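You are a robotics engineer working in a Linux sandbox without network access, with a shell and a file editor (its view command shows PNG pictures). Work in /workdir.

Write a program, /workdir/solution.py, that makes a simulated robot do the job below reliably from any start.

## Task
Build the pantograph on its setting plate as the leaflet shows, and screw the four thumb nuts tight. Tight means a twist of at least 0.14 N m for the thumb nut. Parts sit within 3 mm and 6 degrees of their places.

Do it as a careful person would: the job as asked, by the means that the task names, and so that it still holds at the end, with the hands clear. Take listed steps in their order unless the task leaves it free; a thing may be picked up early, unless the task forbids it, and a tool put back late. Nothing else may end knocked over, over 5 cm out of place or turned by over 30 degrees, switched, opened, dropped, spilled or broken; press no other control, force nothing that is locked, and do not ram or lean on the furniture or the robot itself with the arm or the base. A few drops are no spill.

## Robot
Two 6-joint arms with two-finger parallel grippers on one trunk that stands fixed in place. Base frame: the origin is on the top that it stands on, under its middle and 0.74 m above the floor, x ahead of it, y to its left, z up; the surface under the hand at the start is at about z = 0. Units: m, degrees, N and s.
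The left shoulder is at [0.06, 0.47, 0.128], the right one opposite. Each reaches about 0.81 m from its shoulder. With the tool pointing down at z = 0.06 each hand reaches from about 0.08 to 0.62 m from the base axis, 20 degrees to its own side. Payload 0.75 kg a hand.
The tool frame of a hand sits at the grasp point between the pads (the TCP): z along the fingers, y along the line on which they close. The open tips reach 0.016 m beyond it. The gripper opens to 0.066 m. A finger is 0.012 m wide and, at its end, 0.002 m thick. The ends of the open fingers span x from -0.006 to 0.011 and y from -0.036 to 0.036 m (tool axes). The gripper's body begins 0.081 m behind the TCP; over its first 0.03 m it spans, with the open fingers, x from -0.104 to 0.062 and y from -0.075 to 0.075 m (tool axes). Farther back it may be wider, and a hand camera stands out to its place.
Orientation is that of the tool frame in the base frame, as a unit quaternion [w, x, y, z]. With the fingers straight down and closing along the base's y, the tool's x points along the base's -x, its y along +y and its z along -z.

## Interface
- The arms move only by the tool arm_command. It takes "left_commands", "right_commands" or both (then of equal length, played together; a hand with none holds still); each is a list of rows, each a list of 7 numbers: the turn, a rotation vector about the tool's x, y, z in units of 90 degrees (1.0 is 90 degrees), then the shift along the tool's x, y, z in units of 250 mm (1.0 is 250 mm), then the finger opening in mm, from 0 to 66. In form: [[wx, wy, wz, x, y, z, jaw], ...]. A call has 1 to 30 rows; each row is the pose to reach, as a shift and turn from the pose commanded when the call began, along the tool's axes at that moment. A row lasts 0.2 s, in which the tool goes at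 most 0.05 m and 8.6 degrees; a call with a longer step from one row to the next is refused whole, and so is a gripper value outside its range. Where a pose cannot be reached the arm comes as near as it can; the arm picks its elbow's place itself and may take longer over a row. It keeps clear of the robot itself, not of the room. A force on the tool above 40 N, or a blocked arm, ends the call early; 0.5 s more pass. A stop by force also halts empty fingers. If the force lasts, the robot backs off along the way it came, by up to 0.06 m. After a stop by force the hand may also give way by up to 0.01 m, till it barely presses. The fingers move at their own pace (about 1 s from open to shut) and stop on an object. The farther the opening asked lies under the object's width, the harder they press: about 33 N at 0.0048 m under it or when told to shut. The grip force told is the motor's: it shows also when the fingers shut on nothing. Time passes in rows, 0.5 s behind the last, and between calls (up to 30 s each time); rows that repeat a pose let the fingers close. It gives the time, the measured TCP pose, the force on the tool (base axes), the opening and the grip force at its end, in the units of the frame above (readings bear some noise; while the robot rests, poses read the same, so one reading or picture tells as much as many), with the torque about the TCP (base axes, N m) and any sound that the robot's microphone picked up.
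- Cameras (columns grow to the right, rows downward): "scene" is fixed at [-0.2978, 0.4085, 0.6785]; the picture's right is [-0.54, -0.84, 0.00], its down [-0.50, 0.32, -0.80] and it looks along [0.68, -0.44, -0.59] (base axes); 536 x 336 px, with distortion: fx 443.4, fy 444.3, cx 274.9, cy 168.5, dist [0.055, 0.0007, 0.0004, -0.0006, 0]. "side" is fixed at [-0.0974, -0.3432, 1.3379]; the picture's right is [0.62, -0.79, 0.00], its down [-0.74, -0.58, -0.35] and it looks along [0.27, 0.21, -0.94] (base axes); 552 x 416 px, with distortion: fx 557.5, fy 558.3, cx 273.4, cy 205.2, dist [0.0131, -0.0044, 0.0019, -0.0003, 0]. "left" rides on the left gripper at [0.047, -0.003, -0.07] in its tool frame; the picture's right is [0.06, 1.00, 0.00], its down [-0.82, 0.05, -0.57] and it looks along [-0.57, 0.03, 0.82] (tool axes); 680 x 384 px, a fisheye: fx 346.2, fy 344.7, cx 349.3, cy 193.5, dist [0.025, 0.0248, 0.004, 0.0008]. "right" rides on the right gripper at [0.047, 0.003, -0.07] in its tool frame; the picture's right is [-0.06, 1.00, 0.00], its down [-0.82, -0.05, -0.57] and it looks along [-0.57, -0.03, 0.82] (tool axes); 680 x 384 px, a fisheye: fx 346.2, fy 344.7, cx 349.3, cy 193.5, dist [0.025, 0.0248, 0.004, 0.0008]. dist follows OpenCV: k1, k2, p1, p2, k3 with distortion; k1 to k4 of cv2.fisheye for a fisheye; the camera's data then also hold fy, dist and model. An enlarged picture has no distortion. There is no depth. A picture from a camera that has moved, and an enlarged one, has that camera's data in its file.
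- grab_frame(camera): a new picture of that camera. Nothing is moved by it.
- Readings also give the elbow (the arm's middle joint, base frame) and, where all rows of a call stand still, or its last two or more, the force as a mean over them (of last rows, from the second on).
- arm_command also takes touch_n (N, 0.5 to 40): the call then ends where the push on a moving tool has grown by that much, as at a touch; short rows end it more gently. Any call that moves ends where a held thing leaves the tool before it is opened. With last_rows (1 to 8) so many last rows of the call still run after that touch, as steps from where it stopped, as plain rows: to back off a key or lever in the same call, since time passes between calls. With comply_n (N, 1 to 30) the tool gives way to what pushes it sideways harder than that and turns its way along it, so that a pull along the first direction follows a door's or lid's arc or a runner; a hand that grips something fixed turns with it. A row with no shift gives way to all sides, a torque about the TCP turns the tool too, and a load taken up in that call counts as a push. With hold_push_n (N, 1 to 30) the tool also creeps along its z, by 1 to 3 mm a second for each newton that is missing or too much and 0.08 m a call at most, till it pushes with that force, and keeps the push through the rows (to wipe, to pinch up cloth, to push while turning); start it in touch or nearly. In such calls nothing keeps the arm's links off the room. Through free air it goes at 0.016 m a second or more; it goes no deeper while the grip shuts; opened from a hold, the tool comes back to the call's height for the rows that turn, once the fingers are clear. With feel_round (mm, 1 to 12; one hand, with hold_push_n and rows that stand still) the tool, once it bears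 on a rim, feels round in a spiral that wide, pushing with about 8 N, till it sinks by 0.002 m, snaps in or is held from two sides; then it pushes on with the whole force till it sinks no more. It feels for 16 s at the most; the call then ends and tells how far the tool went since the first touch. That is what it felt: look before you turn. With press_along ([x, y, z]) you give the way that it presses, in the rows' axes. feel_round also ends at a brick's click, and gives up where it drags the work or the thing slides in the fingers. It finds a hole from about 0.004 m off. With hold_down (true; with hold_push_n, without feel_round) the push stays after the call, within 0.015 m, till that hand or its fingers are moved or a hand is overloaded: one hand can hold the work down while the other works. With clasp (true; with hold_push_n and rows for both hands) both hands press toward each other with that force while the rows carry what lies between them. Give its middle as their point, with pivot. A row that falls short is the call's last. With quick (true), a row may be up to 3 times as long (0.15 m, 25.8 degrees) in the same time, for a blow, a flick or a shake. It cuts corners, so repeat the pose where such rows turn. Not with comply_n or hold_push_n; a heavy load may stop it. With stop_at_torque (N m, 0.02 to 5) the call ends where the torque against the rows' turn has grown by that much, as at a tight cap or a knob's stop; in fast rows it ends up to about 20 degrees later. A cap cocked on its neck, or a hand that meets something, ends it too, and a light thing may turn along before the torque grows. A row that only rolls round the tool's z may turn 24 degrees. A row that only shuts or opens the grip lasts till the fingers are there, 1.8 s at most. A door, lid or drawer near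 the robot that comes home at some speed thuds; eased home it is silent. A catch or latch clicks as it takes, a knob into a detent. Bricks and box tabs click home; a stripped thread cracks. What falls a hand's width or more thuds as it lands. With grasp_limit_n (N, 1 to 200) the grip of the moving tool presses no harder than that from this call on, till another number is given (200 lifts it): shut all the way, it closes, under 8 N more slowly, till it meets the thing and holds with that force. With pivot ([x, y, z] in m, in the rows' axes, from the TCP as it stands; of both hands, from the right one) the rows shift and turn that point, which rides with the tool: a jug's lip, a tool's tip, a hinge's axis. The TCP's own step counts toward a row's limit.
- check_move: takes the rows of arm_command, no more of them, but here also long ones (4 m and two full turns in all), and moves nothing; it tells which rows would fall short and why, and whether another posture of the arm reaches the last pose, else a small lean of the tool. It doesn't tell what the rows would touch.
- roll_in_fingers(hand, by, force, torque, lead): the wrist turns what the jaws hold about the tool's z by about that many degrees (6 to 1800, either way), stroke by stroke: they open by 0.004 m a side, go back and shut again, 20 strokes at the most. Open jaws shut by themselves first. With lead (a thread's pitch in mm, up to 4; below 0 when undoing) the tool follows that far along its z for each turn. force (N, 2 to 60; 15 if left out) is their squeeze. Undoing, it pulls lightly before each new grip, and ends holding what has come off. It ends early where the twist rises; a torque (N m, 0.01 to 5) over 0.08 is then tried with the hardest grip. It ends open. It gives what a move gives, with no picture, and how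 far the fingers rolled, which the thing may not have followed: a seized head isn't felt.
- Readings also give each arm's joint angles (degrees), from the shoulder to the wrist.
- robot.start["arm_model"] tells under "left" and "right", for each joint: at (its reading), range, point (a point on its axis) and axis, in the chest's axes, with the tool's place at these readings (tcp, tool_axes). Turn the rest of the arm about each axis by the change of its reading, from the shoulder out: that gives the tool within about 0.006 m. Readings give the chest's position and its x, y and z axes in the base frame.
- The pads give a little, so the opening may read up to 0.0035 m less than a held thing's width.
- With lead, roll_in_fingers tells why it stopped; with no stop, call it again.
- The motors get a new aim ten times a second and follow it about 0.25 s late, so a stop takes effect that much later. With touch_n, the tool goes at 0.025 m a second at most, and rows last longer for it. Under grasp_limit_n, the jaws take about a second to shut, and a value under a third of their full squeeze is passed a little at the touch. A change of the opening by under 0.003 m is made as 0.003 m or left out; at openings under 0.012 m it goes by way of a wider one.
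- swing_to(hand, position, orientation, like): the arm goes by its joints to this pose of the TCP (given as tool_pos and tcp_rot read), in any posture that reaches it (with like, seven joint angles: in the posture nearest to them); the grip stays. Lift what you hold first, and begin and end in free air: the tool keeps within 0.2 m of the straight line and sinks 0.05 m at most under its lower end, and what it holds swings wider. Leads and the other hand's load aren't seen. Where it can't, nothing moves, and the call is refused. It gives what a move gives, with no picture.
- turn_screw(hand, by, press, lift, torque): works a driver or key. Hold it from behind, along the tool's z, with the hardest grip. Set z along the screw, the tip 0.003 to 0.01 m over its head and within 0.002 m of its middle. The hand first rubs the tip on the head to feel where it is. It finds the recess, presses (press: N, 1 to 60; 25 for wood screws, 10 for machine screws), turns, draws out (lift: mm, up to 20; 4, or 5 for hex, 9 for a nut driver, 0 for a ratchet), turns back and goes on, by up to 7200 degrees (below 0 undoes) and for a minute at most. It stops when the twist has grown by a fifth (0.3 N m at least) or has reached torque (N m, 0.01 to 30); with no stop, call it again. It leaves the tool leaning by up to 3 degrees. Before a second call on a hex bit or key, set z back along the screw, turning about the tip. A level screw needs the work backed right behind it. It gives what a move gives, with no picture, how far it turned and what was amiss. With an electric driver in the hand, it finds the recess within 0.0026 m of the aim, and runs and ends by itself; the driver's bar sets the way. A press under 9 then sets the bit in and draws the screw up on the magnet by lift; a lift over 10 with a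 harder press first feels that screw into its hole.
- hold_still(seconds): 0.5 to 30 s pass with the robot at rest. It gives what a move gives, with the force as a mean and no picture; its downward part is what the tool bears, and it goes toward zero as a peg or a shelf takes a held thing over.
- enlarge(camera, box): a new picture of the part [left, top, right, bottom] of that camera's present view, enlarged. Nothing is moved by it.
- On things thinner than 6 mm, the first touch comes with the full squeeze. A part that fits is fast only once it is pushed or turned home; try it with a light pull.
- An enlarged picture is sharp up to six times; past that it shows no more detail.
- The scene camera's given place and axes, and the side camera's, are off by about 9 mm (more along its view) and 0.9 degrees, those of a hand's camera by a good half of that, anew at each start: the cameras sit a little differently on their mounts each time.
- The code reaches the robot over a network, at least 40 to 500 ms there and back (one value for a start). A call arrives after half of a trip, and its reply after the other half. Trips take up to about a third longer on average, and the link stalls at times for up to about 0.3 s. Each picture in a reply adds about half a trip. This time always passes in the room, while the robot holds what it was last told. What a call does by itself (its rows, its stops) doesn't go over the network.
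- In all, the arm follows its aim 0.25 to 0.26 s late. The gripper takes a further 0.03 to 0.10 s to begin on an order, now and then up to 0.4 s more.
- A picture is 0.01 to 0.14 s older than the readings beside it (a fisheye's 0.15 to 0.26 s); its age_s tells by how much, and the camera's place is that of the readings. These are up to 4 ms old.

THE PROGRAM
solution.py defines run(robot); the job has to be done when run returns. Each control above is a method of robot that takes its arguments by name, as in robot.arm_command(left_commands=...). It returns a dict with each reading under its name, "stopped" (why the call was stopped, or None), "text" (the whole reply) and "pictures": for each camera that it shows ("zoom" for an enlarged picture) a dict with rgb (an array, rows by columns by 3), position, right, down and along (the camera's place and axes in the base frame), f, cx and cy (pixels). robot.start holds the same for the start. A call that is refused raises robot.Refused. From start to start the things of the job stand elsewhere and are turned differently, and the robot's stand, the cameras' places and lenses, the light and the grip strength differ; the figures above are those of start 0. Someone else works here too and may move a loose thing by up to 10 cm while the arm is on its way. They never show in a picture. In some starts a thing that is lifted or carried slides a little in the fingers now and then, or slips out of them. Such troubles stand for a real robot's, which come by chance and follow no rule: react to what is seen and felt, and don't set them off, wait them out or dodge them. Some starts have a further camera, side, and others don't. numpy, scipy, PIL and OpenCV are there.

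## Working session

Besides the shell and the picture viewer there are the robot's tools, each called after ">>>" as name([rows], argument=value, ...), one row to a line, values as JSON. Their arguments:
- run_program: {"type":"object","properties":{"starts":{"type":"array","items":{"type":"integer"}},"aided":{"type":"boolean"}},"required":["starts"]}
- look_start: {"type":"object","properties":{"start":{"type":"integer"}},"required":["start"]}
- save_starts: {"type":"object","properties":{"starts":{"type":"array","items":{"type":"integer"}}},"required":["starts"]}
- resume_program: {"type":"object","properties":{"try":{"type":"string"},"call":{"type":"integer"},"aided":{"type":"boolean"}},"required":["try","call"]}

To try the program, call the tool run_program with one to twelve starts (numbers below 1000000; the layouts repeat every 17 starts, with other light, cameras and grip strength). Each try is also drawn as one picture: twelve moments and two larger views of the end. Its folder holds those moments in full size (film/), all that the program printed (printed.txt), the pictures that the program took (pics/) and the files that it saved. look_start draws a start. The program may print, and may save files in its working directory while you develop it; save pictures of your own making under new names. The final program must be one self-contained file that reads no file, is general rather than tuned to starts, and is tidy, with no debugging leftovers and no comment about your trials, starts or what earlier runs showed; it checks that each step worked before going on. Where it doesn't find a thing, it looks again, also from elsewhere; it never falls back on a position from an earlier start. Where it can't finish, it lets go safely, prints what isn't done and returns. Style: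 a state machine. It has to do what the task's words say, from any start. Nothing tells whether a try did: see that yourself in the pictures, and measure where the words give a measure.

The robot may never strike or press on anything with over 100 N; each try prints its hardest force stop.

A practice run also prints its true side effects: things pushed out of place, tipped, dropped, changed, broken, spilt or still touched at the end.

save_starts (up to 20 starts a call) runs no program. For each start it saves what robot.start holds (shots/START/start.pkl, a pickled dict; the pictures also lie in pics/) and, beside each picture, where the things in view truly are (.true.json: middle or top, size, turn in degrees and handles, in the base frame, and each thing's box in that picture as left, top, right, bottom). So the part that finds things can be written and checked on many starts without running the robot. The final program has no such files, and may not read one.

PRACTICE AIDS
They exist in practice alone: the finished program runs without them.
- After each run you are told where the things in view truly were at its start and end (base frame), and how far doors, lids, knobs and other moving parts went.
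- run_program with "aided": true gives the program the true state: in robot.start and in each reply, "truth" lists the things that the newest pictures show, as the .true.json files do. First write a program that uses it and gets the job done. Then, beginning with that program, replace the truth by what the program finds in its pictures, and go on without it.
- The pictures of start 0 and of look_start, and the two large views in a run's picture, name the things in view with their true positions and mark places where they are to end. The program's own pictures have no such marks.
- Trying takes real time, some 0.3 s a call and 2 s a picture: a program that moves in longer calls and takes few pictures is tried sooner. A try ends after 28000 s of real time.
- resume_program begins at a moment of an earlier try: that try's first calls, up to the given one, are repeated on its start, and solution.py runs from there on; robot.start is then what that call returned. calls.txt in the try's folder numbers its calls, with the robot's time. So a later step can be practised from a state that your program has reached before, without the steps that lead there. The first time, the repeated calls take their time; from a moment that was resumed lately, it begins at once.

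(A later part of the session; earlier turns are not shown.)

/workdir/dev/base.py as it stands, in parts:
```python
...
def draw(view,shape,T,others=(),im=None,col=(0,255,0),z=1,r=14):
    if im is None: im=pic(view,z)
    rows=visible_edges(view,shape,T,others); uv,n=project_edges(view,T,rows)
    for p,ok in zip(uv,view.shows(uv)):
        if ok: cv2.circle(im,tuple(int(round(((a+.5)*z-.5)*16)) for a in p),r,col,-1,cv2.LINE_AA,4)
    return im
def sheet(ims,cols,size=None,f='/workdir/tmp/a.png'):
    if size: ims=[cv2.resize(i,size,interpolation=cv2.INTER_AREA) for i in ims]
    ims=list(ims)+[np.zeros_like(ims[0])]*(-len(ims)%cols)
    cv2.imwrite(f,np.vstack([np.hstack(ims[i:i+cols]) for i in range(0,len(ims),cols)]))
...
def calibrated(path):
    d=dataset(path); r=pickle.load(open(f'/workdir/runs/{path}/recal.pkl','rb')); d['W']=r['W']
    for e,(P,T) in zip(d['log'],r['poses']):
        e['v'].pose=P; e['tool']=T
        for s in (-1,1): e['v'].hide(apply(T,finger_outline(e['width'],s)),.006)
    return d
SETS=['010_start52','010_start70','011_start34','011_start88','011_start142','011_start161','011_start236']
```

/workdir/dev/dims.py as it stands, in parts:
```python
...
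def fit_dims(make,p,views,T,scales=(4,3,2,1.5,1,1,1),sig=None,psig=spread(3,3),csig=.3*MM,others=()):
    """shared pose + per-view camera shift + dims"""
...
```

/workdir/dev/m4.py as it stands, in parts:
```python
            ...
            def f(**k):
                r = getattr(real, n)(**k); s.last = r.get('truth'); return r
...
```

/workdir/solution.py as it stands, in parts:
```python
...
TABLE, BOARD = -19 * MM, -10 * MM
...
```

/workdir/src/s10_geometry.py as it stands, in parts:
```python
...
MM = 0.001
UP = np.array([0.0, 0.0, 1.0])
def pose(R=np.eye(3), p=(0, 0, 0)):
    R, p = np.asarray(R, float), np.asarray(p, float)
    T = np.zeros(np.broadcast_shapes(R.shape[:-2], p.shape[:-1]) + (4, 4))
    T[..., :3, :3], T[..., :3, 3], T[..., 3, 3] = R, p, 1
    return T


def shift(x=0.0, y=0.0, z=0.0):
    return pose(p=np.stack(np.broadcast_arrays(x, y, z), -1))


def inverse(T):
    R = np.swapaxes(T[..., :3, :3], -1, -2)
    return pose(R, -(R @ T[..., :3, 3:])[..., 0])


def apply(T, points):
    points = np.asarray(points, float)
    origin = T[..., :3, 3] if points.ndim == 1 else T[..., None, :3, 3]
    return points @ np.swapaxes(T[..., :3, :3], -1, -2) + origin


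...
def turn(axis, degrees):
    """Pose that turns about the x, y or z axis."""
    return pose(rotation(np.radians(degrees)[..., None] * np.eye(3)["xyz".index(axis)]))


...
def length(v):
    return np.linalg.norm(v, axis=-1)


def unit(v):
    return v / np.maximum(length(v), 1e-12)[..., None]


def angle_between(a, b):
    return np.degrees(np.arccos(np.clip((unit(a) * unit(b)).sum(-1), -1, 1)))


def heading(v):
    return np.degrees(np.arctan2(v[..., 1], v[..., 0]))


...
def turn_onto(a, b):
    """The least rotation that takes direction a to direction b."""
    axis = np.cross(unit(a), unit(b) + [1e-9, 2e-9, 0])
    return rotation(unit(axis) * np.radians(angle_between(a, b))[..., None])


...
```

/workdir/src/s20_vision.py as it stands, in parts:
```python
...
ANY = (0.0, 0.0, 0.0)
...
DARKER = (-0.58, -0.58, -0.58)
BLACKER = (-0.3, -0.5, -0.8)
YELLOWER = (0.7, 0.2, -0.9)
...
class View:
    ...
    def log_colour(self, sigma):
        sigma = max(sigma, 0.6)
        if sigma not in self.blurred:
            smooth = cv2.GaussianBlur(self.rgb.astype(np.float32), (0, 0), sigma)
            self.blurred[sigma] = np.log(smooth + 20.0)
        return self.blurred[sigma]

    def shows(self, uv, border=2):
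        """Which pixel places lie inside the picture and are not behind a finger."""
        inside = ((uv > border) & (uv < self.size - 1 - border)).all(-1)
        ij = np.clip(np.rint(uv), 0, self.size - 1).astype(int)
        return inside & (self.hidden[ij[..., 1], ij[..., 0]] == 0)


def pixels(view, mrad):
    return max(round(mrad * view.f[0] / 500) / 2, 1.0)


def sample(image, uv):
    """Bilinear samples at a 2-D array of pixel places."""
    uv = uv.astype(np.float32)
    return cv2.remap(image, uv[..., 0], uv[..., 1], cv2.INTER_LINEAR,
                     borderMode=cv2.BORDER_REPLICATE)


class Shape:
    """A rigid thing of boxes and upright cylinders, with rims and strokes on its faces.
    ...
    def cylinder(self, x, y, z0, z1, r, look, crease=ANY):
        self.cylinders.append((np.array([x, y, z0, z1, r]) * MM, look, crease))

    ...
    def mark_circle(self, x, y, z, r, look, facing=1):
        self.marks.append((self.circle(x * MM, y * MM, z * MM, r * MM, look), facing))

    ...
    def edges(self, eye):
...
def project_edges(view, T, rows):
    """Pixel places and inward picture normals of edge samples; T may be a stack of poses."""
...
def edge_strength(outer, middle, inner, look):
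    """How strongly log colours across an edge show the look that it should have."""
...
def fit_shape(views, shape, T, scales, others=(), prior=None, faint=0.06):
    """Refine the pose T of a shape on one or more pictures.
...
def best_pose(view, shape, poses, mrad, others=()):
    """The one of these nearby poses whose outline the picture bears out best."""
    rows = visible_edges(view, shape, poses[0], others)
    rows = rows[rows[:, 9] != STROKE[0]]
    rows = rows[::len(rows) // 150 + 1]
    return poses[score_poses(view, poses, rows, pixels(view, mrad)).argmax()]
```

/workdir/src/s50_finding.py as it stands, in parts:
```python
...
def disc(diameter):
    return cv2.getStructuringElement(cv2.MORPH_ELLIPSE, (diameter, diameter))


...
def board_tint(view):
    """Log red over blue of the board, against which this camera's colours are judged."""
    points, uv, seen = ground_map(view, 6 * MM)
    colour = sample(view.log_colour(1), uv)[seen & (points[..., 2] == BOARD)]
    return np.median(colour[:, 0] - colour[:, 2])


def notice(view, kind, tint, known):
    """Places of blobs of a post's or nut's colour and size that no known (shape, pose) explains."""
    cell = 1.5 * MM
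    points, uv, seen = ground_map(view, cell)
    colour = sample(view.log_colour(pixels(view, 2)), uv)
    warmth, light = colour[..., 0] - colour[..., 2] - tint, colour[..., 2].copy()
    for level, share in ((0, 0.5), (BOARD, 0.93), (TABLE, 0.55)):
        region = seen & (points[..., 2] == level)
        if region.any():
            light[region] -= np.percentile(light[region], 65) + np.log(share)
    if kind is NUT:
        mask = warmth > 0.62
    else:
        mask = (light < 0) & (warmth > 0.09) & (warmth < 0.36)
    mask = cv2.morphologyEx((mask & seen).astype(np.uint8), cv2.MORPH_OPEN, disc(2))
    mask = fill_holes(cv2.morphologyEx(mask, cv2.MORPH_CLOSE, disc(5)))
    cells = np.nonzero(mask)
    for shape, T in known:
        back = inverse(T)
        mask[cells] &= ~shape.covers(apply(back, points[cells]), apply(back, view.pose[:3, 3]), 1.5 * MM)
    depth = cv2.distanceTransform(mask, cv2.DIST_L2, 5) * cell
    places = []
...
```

View /workdir/tmp/b.png

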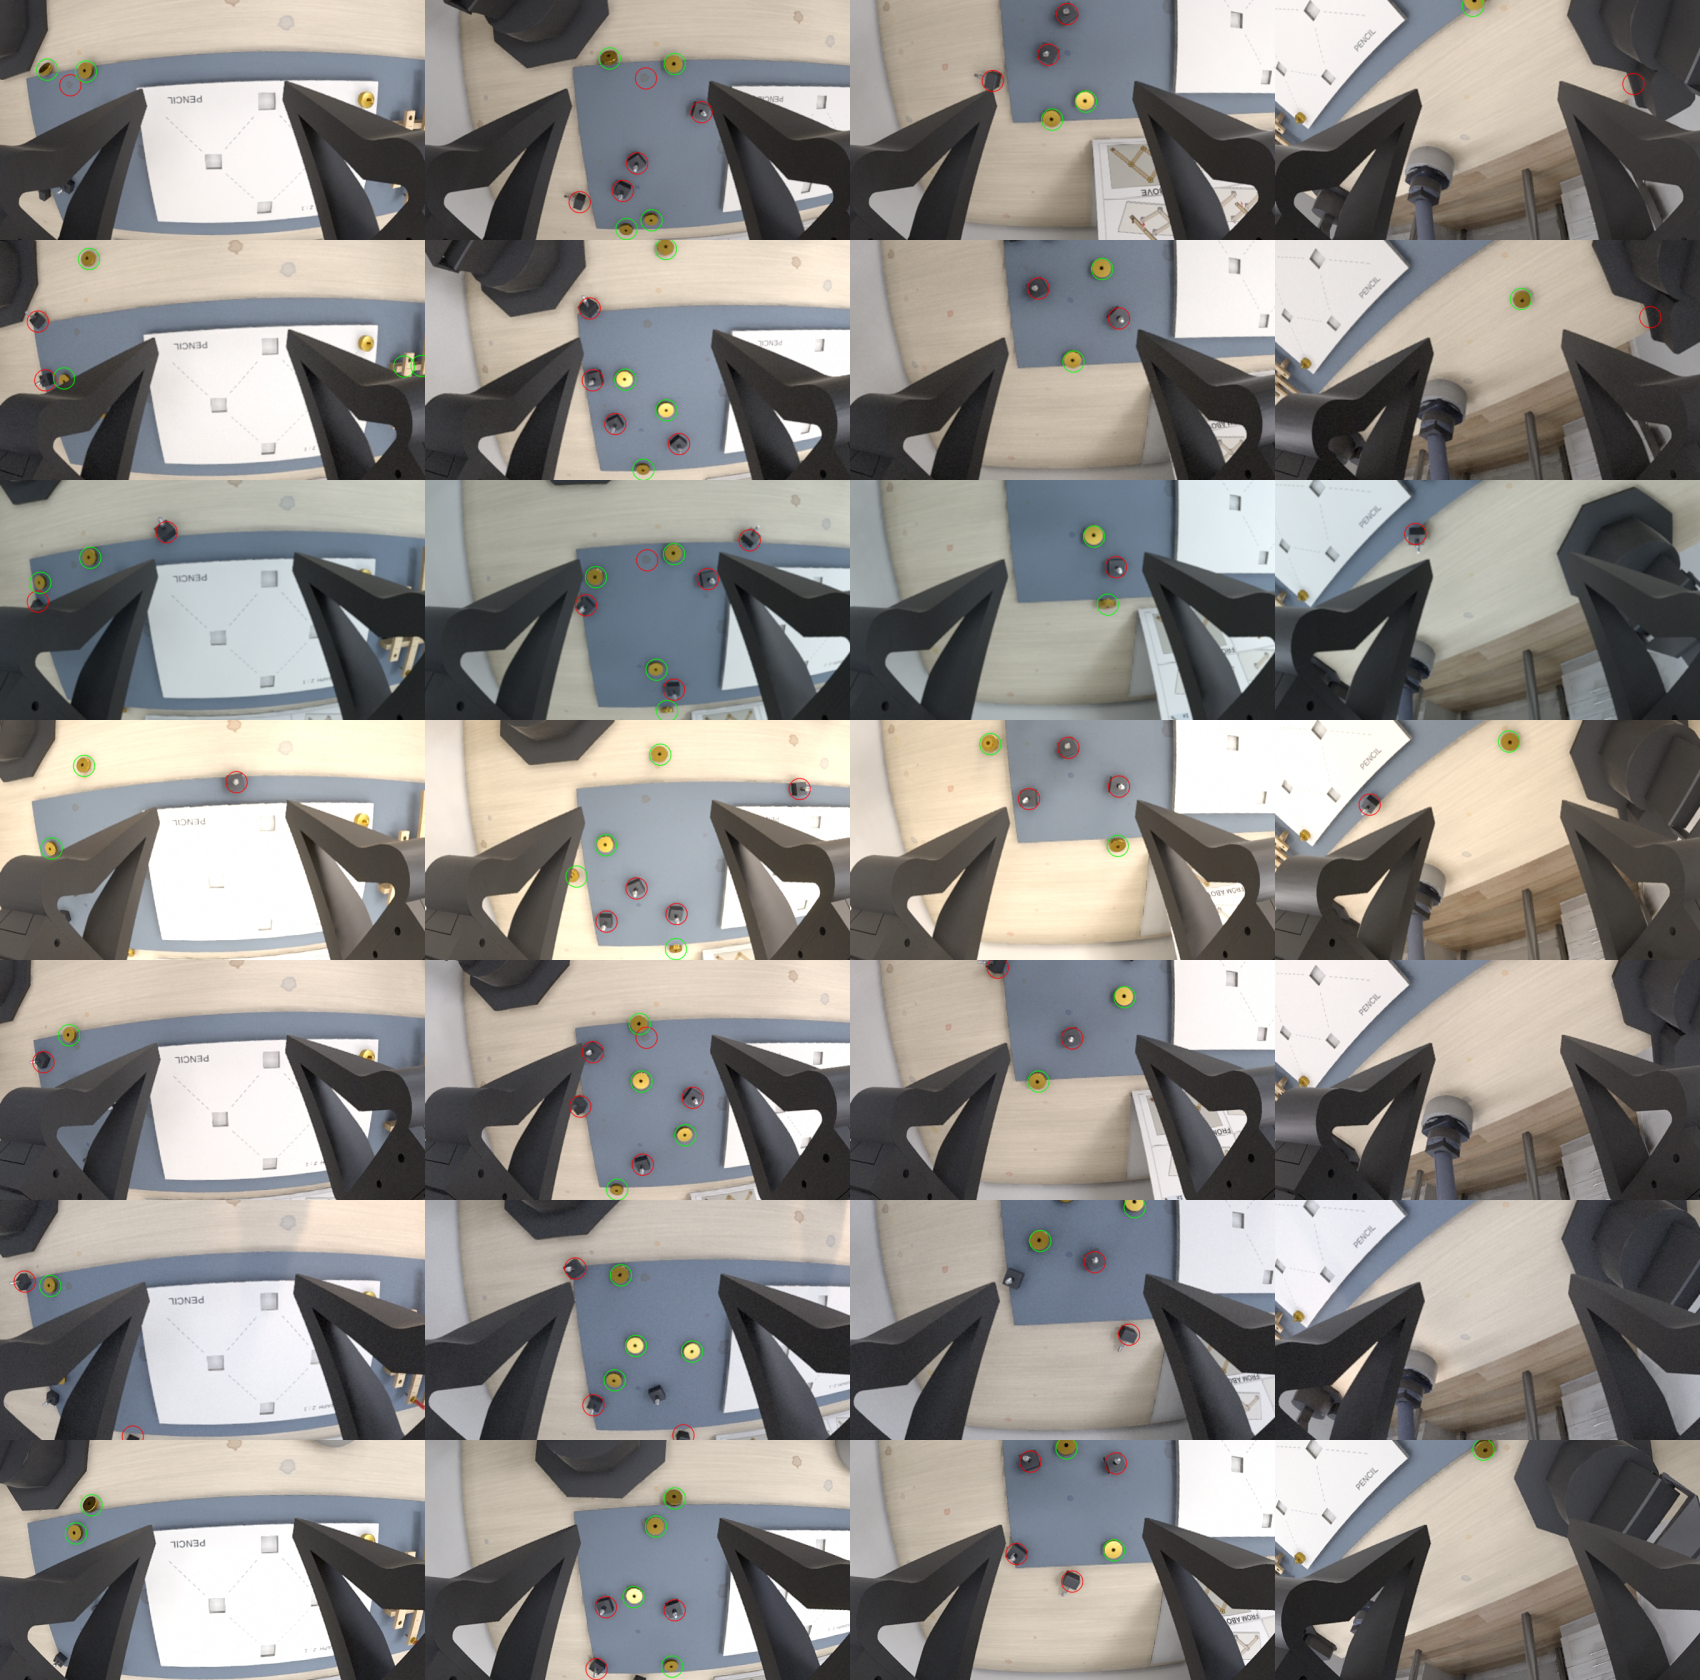

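View /workdir/tmp/a.png

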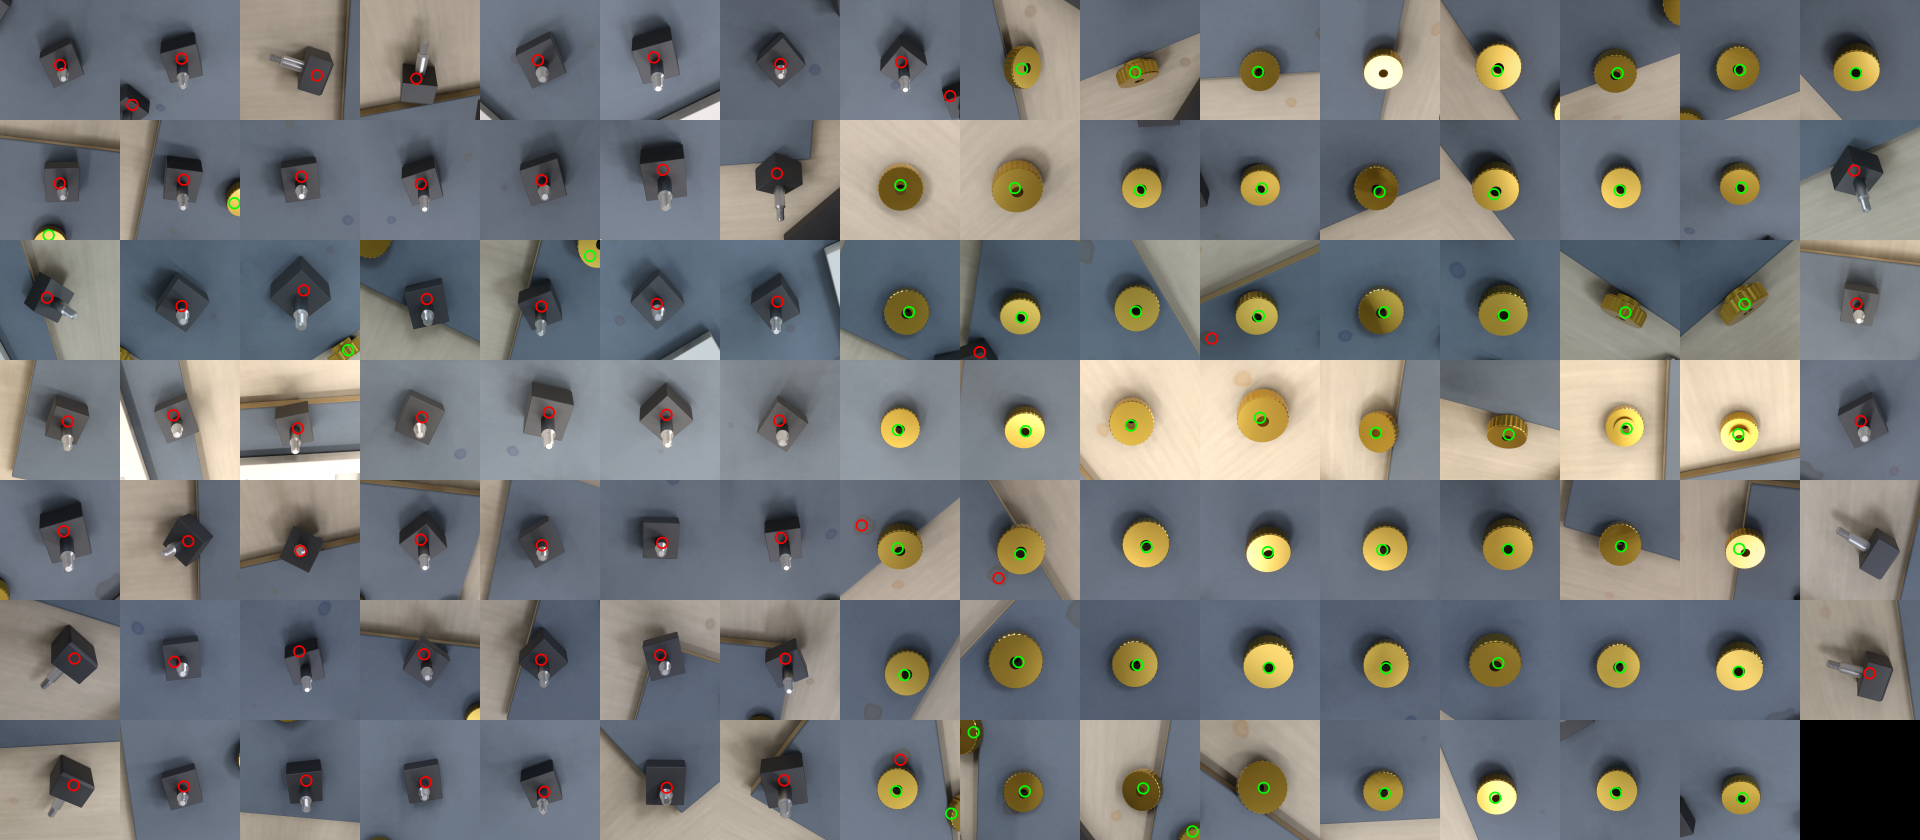

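```bash
cd /workdir && python3 - <<'EOF'
p='/workdir/src/s50_finding.py'; s=open(p).read()
s=s.replace('''    for level, share in ((0, 0.5), (BOARD, 0.93), (TABLE, 0.55)):''','''    for level, share in ((0, 0.6), (BOARD, 1.0), (TABLE, 0.65)):''')
s=s.replace('''        mask = warmth > 0.62
''','''        mask = (warmth > 0.62) | ((light > 0.6) & (points[..., 2] == BOARD))
''')
s=s.replace("mask = (light < 0) & (warmth > 0.09) & (warmth < 0.36)","mask = (light < -0.1) & (warmth > 0.02) & (warmth < 0.36) & (3 * warmth - light > 0.42)")
s+='''

def recognise(view, kind, point, count):
    """The best (score, pose) pairs of a post or nut near a point, from all ways that it may lie."""
    eye = view.pose[:3, 3]
    far = length(point - eye)
    frame = pose(turn_onto(UP, point - eye), point)
    half, reach, bins = 50, 13, 16
    grid = np.stack(np.meshgrid(*[np.arange(-half, half + 1) * MM] * 2, [0.0]), -1)[:, :, 0]
    uv = view.project(apply(frame, grid))
    patch = sample(view.log_colour(pixels(view, 0.6 * MM / far * 1000)), uv)
    looks = np.array([ANY, BLACKER, YELLOWER, DARKER])
    dx, dy = (cv2.Sobel(patch, cv2.CV_32F, *order) / 3 for order in ((1, 0), (0, 1)))
    turns = np.arange(bins)[:, None, None, None] * 2 * np.pi / bins
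    steps = dx * np.cos(turns) + dy * np.sin(turns)
    across = length(np.roll(steps, bins // 4, 0))
    strength = edge_strength(0 * steps, 0 * steps, steps, looks[:, None, None, None]) - 0.7 * across
    strength = np.tanh(np.maximum(strength, 0) / 0.2).reshape(-1, *patch.shape[:2])
    maps = np.array([np.where(view.shows(uv), (m + cv2.dilate(m, disc(3))) / 2, 0.2) for m in strength])
    windows = np.lib.stride_tricks.sliding_window_view(maps, (2 * reach + 1,) * 2, (1, 2))
    found = []
    for tilt in np.arange(0, 181, 10):
        sector = 360 / len(kind.likes)
        for side in np.linspace(0, sector, int(sector * np.sin(np.radians(tilt)) / 12) + 1, endpoint=False):
            facing = turn("y", 180 - tilt) @ turn("z", side) @ pose(p=-kind.middle)
            rows = kind.shape.edges(apply(inverse(facing), [0, 0, -far]))
            rows = rows[::len(rows) // 70 + 1]
            look = length(rows[:, None, 9:] - looks).argmin(1)
            poses = turn("z", np.arange(0, 360, 10)) @ facing
            places, normals = project_edges(Pinhole(far), poses, rows)
            ij = np.clip(np.rint(places / MM).astype(int) + half - reach, 0, 2 * (half - reach))
            which = look * bins + np.rint(heading(normals) / 360 * bins).astype(int) % bins
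            scores = windows[which, ij[..., 1], ij[..., 0]].mean(1)
            roll, y, x = np.unravel_index(scores.argmax(), scores.shape)
            found.append((scores.max(), frame @ shift((x - reach) * MM, (y - reach) * MM) @ poses[roll]))
    return sorted(found, key=lambda pair: -pair[0])[:count]


class Pinhole:
    """A camera on the z axis, this far before the origin, that draws at full size there."""

    def __init__(self, far):
        self.far = far

    def project(self, points):
        return points[..., :2] * self.far / (self.far + points[..., 2:])


def locate(views, kind, point, others):
    """The fit of a post or nut near a point that pictures from two sides bear out best."""
    trials = []
    for view, other in (views, views[::-1]):
        for _, T in recognise(view, kind, point, 7):
            ray = unit(apply(T, kind.middle) - view.pose[:3, 3])
            poses = pose(p=np.outer(np.r_[0, -24:25:1.5] * MM, ray)) @ T
            trials.append(fit_shape(views, kind.shape, best_pose(other, kind.shape, poses, 8), (8, 6, 4), others))
    fits = [fit_shape(views, kind.shape, fit.T, (4, 3, 2, 2), others)
            for fit in sorted(trials, key=lambda fit: -fit.support)[:4]]
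    return max(fits, key=lambda fit: fit.support)
'''
open(p,'w').write(s)
EOF
cd dev && cat > a13.py <<'EOF'
from base import *
ims=[]; rng=np.random.default_rng(int(os.environ.get('S',0)))
for n in sys.argv[1:] or SETS:
    d=calibrated(n); W=d['W']; parts=[t for t in d['things'] if 'post' in t['name'] or 'nut' in t['name']]
    for i,t in enumerate(parts):
        es=[e for e in d['log'] if e['tag'].startswith(f'part {i} ')]
        if len(es)<2: continue
        vs=[e['v'] for e in es]; kind=POST if 'post' in t['name'] else NUT
        c=apply(W,t['centre'])
        seen=[u for u in es[0]['truth'] or [] if u['name']==t['name']]
        if seen: t=min(seen,key=lambda u:length(np.array(u['centre'])-t['centre'])); c=apply(W,t['centre'])
        tint=board_tint([e for e in d['log'] if e['arm']=='right'][0]['v']); w=[e['v'] for e in d['log'] if e['tag']==f'wide {i}'][0]
        ps=notice(w,kind,tint,[]); p=min(ps,key=lambda p:length(p-c)) if ps else c
        if length(p-c)>.025: print('not noticed'); p=c
        p=p+rng.normal(size=3)*[.002,.002,.002]
        t0=time.time(); f=locate(vs,kind,p,[]); mid=apply(f.T,[0,0,.01925 if kind is POST else .0056]); tilt=angle_between(f.T[:3,2],UP); sw=recognise(w,kind,p,1)[0]
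        bad=abs(tilt-t['tilt'])>4 or length(mid-c)>.003 or f.support<.7
        if bad or t['tilt'] or 'V' in os.environ: print(n,i,kind.name,'%.2f'%f.support,'tilt %.1f'%tilt,t['tilt'],(mid-c)*1e3,'wide %.2f tilt %.0f'%(sw[0],angle_between(sw[1][:3,2],UP)),'%.1fs'%(time.time()-t0),'BAD' if bad else '')
        if bad: ims+= [draw(v,kind.shape,f.T,r=20)[120:-60,90:-90] for v in vs]
        for v in vs+[w]: v.blurred={}
if ims: sheet(ims[:24],6,(300,300))
EOF
V=1 python3 a13.py 010_start52;  python3 a13.py 010_start70 011_start34 011_start88 011_start142 011_start161 011_start236
```

```text
010_start52 0 post 0.82 tilt 179.9 0 [ -1.41  -0.25 -19.25] wide 0.84 tilt 176 1.5s BAD
010_start52 1 post 0.61 tilt 87.6 90 [-2.57 -0.61  1.84] wide 0.78 tilt 160 1.5s BAD
010_start52 2 post 0.82 tilt 178.7 0 [ -1.98  -0.98 -19.47] wide 0.83 tilt 3 1.4s BAD
010_start52 3 post 0.67 tilt 179.7 0 [ -2.12  -1.04 -19.1 ] wide 0.84 tilt 5 1.4s BAD
010_start52 4 nut 0.82 tilt 43.4 43 [-1.73  0.6   0.21] wide 0.98 tilt 49 0.7s 
010_start52 5 nut 0.67 tilt 0.6 0 [-1.91  0.18 -0.27] wide 1.00 tilt 15 0.8s BAD
010_start52 6 nut 0.68 tilt 3.7 0 [-1.24 -0.41  1.41] wide 0.95 tilt 13 0.8s BAD
010_start52 7 nut 0.66 tilt 1.1 0 [-1.05  0.14  0.24] wide 1.00 tilt 25 0.8s BAD
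010_start70 0 post 0.67 tilt 179.3 0 [ -0.67   0.07 -20.47] wide 0.86 tilt 4 1.4s BAD
010_start70 1 post 0.60 tilt 179.2 0 [ -1.46  -0.34 -19.84] wide 0.85 tilt 4 1.4s BAD
010_start70 2 post 0.71 tilt 178.5 0 [ -0.47  -1.06 -19.65] wide 0.81 tilt 173 1.4s BAD
010_start70 5 nut 0.65 tilt 0.8 0 [-0.52  0.32  1.65] wide 1.00 tilt 11 0.7s BAD
010_start70 6 nut 0.66 tilt 2.7 0 [-0.65 -0.95  0.99] wide 1.00 tilt 11 0.7s BAD
011_start34 0 post 0.76 tilt 30.6 31 [-0.05 -0.99  1.29] wide 0.86 tilt 154 1.4s 
011_start34 1 post 0.86 tilt 179.4 0 [  0.45   0.32 -19.42] wide 0.80 tilt 12 1.4s BAD
011_start34 2 post 0.89 tilt 179.6 0 [  2.57  -0.23 -20.37] wide 0.89 tilt 154 1.4s BAD
011_start34 3 post 0.89 tilt 178.6 0 [ -0.6   -0.81 -19.12] wide 0.91 tilt 170 1.4s BAD
011_start34 6 nut 0.69 tilt 0.7 0 [ 1.26 -0.3   1.43] wide 1.00 tilt 16 0.7s BAD
011_start34 7 nut 0.79 tilt 52.2 52 [0.27 1.31 1.77] wide 0.86 tilt 61 0.8s 
011_start88 0 post 0.63 tilt 178.9 0 [  2.47   0.76 -21.49] wide 0.84 tilt 2 1.3s BAD
011_start88 1 post 0.83 tilt 179.6 0 [  0.08  -1.44 -19.79] wide 0.94 tilt 170 1.3s BAD
011_start88 2 post 0.59 tilt 0.2 0 [ 0.75 -0.17  0.97] wide 0.90 tilt 170 1.3s BAD
011_start88 3 post 0.86 tilt 178.5 0 [  0.77   0.31 -20.73] wide 0.88 tilt 175 1.4s BAD
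011_start88 4 nut 0.65 tilt 0.7 0 [ 1.37  0.43 -0.72] wide 1.00 tilt 10 0.7s BAD
011_start88 6 nut 0.71 tilt 22.1 24 [0.74 1.33 0.41] wide 0.99 tilt 11 0.7s 
011_start88 7 nut 0.66 tilt 1.9 180 [ 2.26  0.58 -3.01] wide 0.98 tilt 17 0.7s BAD
011_start142 0 post 0.72 tilt 179.1 0 [ -1.18  -0.02 -19.4 ] wide 0.82 tilt 171 1.4s BAD
011_start142 1 post 0.69 tilt 149.4 31 [ -1.24  11.53 -17.97] wide 0.85 tilt 172 1.4s BAD
011_start142 2 post 0.59 tilt 174.9 0 [ -2.54   0.25 -19.79] wide 0.84 tilt 4 1.4s BAD
011_start142 4 nut 0.64 tilt 3.7 0 [-1.46  1.37  0.78] wide 0.98 tilt 4 0.8s BAD
011_start142 7 nut 0.69 tilt 1.1 0 [-2.08 -1.09  0.02] wide 1.00 tilt 28 0.8s BAD
011_start161 0 post 0.67 tilt 89.1 90 [-1.73 -0.98  1.19] wide 0.82 tilt 94 1.6s BAD
011_start161 1 post 0.67 tilt 179.3 0 [ -2.98   0.1  -19.15] wide 0.81 tilt 5 1.6s BAD
011_start161 2 post 0.79 tilt 178.5 0 [ -3.36  -0.49 -19.52] wide 0.79 tilt 6 1.7s BAD
011_start161 3 post 0.67 tilt 178.9 0 [ -4.25   0.94 -20.55] wide 0.89 tilt 173 1.5s BAD
011_start161 4 nut 0.78 tilt 0.4 0 [-3.27  1.5   0.87] wide 1.00 tilt 15 0.8s BAD
011_start161 6 nut 0.71 tilt 5.6 0 [-1.92  0.66  1.27] wide 1.00 tilt 16 0.8s BAD
011_start161 7 nut 0.61 tilt 0.6 0 [-1.7   0.85 -0.16] wide 1.00 tilt 26 0.8s BAD
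011_start236 0 post 0.73 tilt 89.6 90 [1.57 1.63 2.1 ] wide 0.78 tilt 89 1.5s BAD
011_start236 1 post 0.90 tilt 179.4 0 [  1.94   1.21 -18.62] wide 0.86 tilt 176 1.8s BAD
011_start236 2 post 0.66 tilt 0.4 0 [1.33 1.58 1.44] wide 0.93 tilt 178 1.6s BAD
011_start236 3 post 0.60 tilt 179.0 0 [  2.61   1.89 -20.3 ] wide 0.93 tilt 172 1.5s BAD
011_start236 4 nut 0.63 tilt 7.0 0 [ 1.52 -0.51  1.34] wide 1.00 tilt 13 0.8s BAD
011_start236 5 nut 0.57 tilt 16.1 23 [ 0.86 -0.49  1.53] wide 0.99 tilt 28 0.8s BAD
```

```bash
cd /workdir/dev && cat > a14.py <<'EOF'
from base import *
from dims import fit_dims
def mk(p):
    rt,r,z0,z1,rb,rh=p; s=Shape(.7*MM)
    s.cylinder(0,0,z0,z1,r,YELLOWER,None); s.cylinder(0,0,0,3.2,rb,ANY); s.mark_circle(0,0,11.2,rt,ANY); s.mark_circle(0,0,11.2,rh,DARKER); s.mark_circle(0,0,0,rh,DARKER,-1); s.mark_circle(0,0,3.2,rt,ANY,-1)
    return s
ims=[]
for n,i in (('010_start52',4),('010_start52',5),('011_start34',7),('011_start88',7),('011_start88',6),('011_start236',5)):
    d=calibrated(n); W=d['W']; t=[t for t in d['things'] if 'post' in t['name'] or 'nut' in t['name']][i]
    vs=[e['v'] for e in d['log'] if e['tag'].startswith(f'part {i} ')]
    f=locate(vs,NUT,apply(W,t['centre']),[]); T=f.T
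    if t['tilt']==180: T=T@shift(z=.0080)@turn('x',180)@shift(z=-.0032)
    p,T,vs=fit_dims(mk,[11.5,12,3.7,10.7,5.5,2.92],vs,T,scales=(5,4,3,2,2),sig=[.5,.5,.5,.5,1,.3])
    for v in vs:
        c=np.rint(v.project(apply(T,NUT.middle))).astype(int); ims.append(draw(v,mk(p),T,z=1.5,col=(255,0,0),r=14)[int(c[1]*1.5)-230:int(c[1]*1.5)+230,int(c[0]*1.5)-230:int(c[0]*1.5)+230])
sheet(ims,4,(460,460))
EOF
python3 a14.py | cut -c1-150
```

```text
dims [12.12 12.18  3.21 11.17  6.63  2.88] +- [0.05 0.06 0.07 0.05 0.13 0.05] medres 0.32 pos [-153.59 -352.15  -14.96] rot [  4.77 -43.29 -10.5 ] cam
dims [12.38 12.52  3.83 10.97  5.5   2.92] +- [0.06 0.06 0.16 0.15 1.   0.05] medres 0.82 pos [-144.14 -260.58  -12.28] rot [ -1.78  -0.19 -62.95] cam
dims [12.13 12.64  3.35 11.09  6.63  2.87] +- [0.05 0.05 0.04 0.03 0.08 0.07] medres 0.35 pos [ 151.7  -275.95  -12.68] rot [ 73.59  11.24 150.9 ] cam
dims [12.15 12.42  3.6  10.76  7.03  2.88] +- [0.04 0.   0.12 0.15 0.04 0.04] medres 0.54 pos [  -4.71 -436.54   -9.71] rot [ -2.86 179.57   0.79] cam
dims [12.36 12.42  4.16 11.13  5.5   2.9 ] +- [0.06 0.06 0.1  0.08 1.   0.09] medres 0.65 pos [ 156.18 -258.15  -18.22] rot [ -26.09   11.46 -136.44] 
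dims [12.27 12.32  3.83 11.02  5.5   2.93] +- [0.06 0.06 0.19 0.14 1.   0.06] medres 0.84 pos [-157.12 -258.91  -16.96] rot [ -6.18 -20.43  43.18] cam
```

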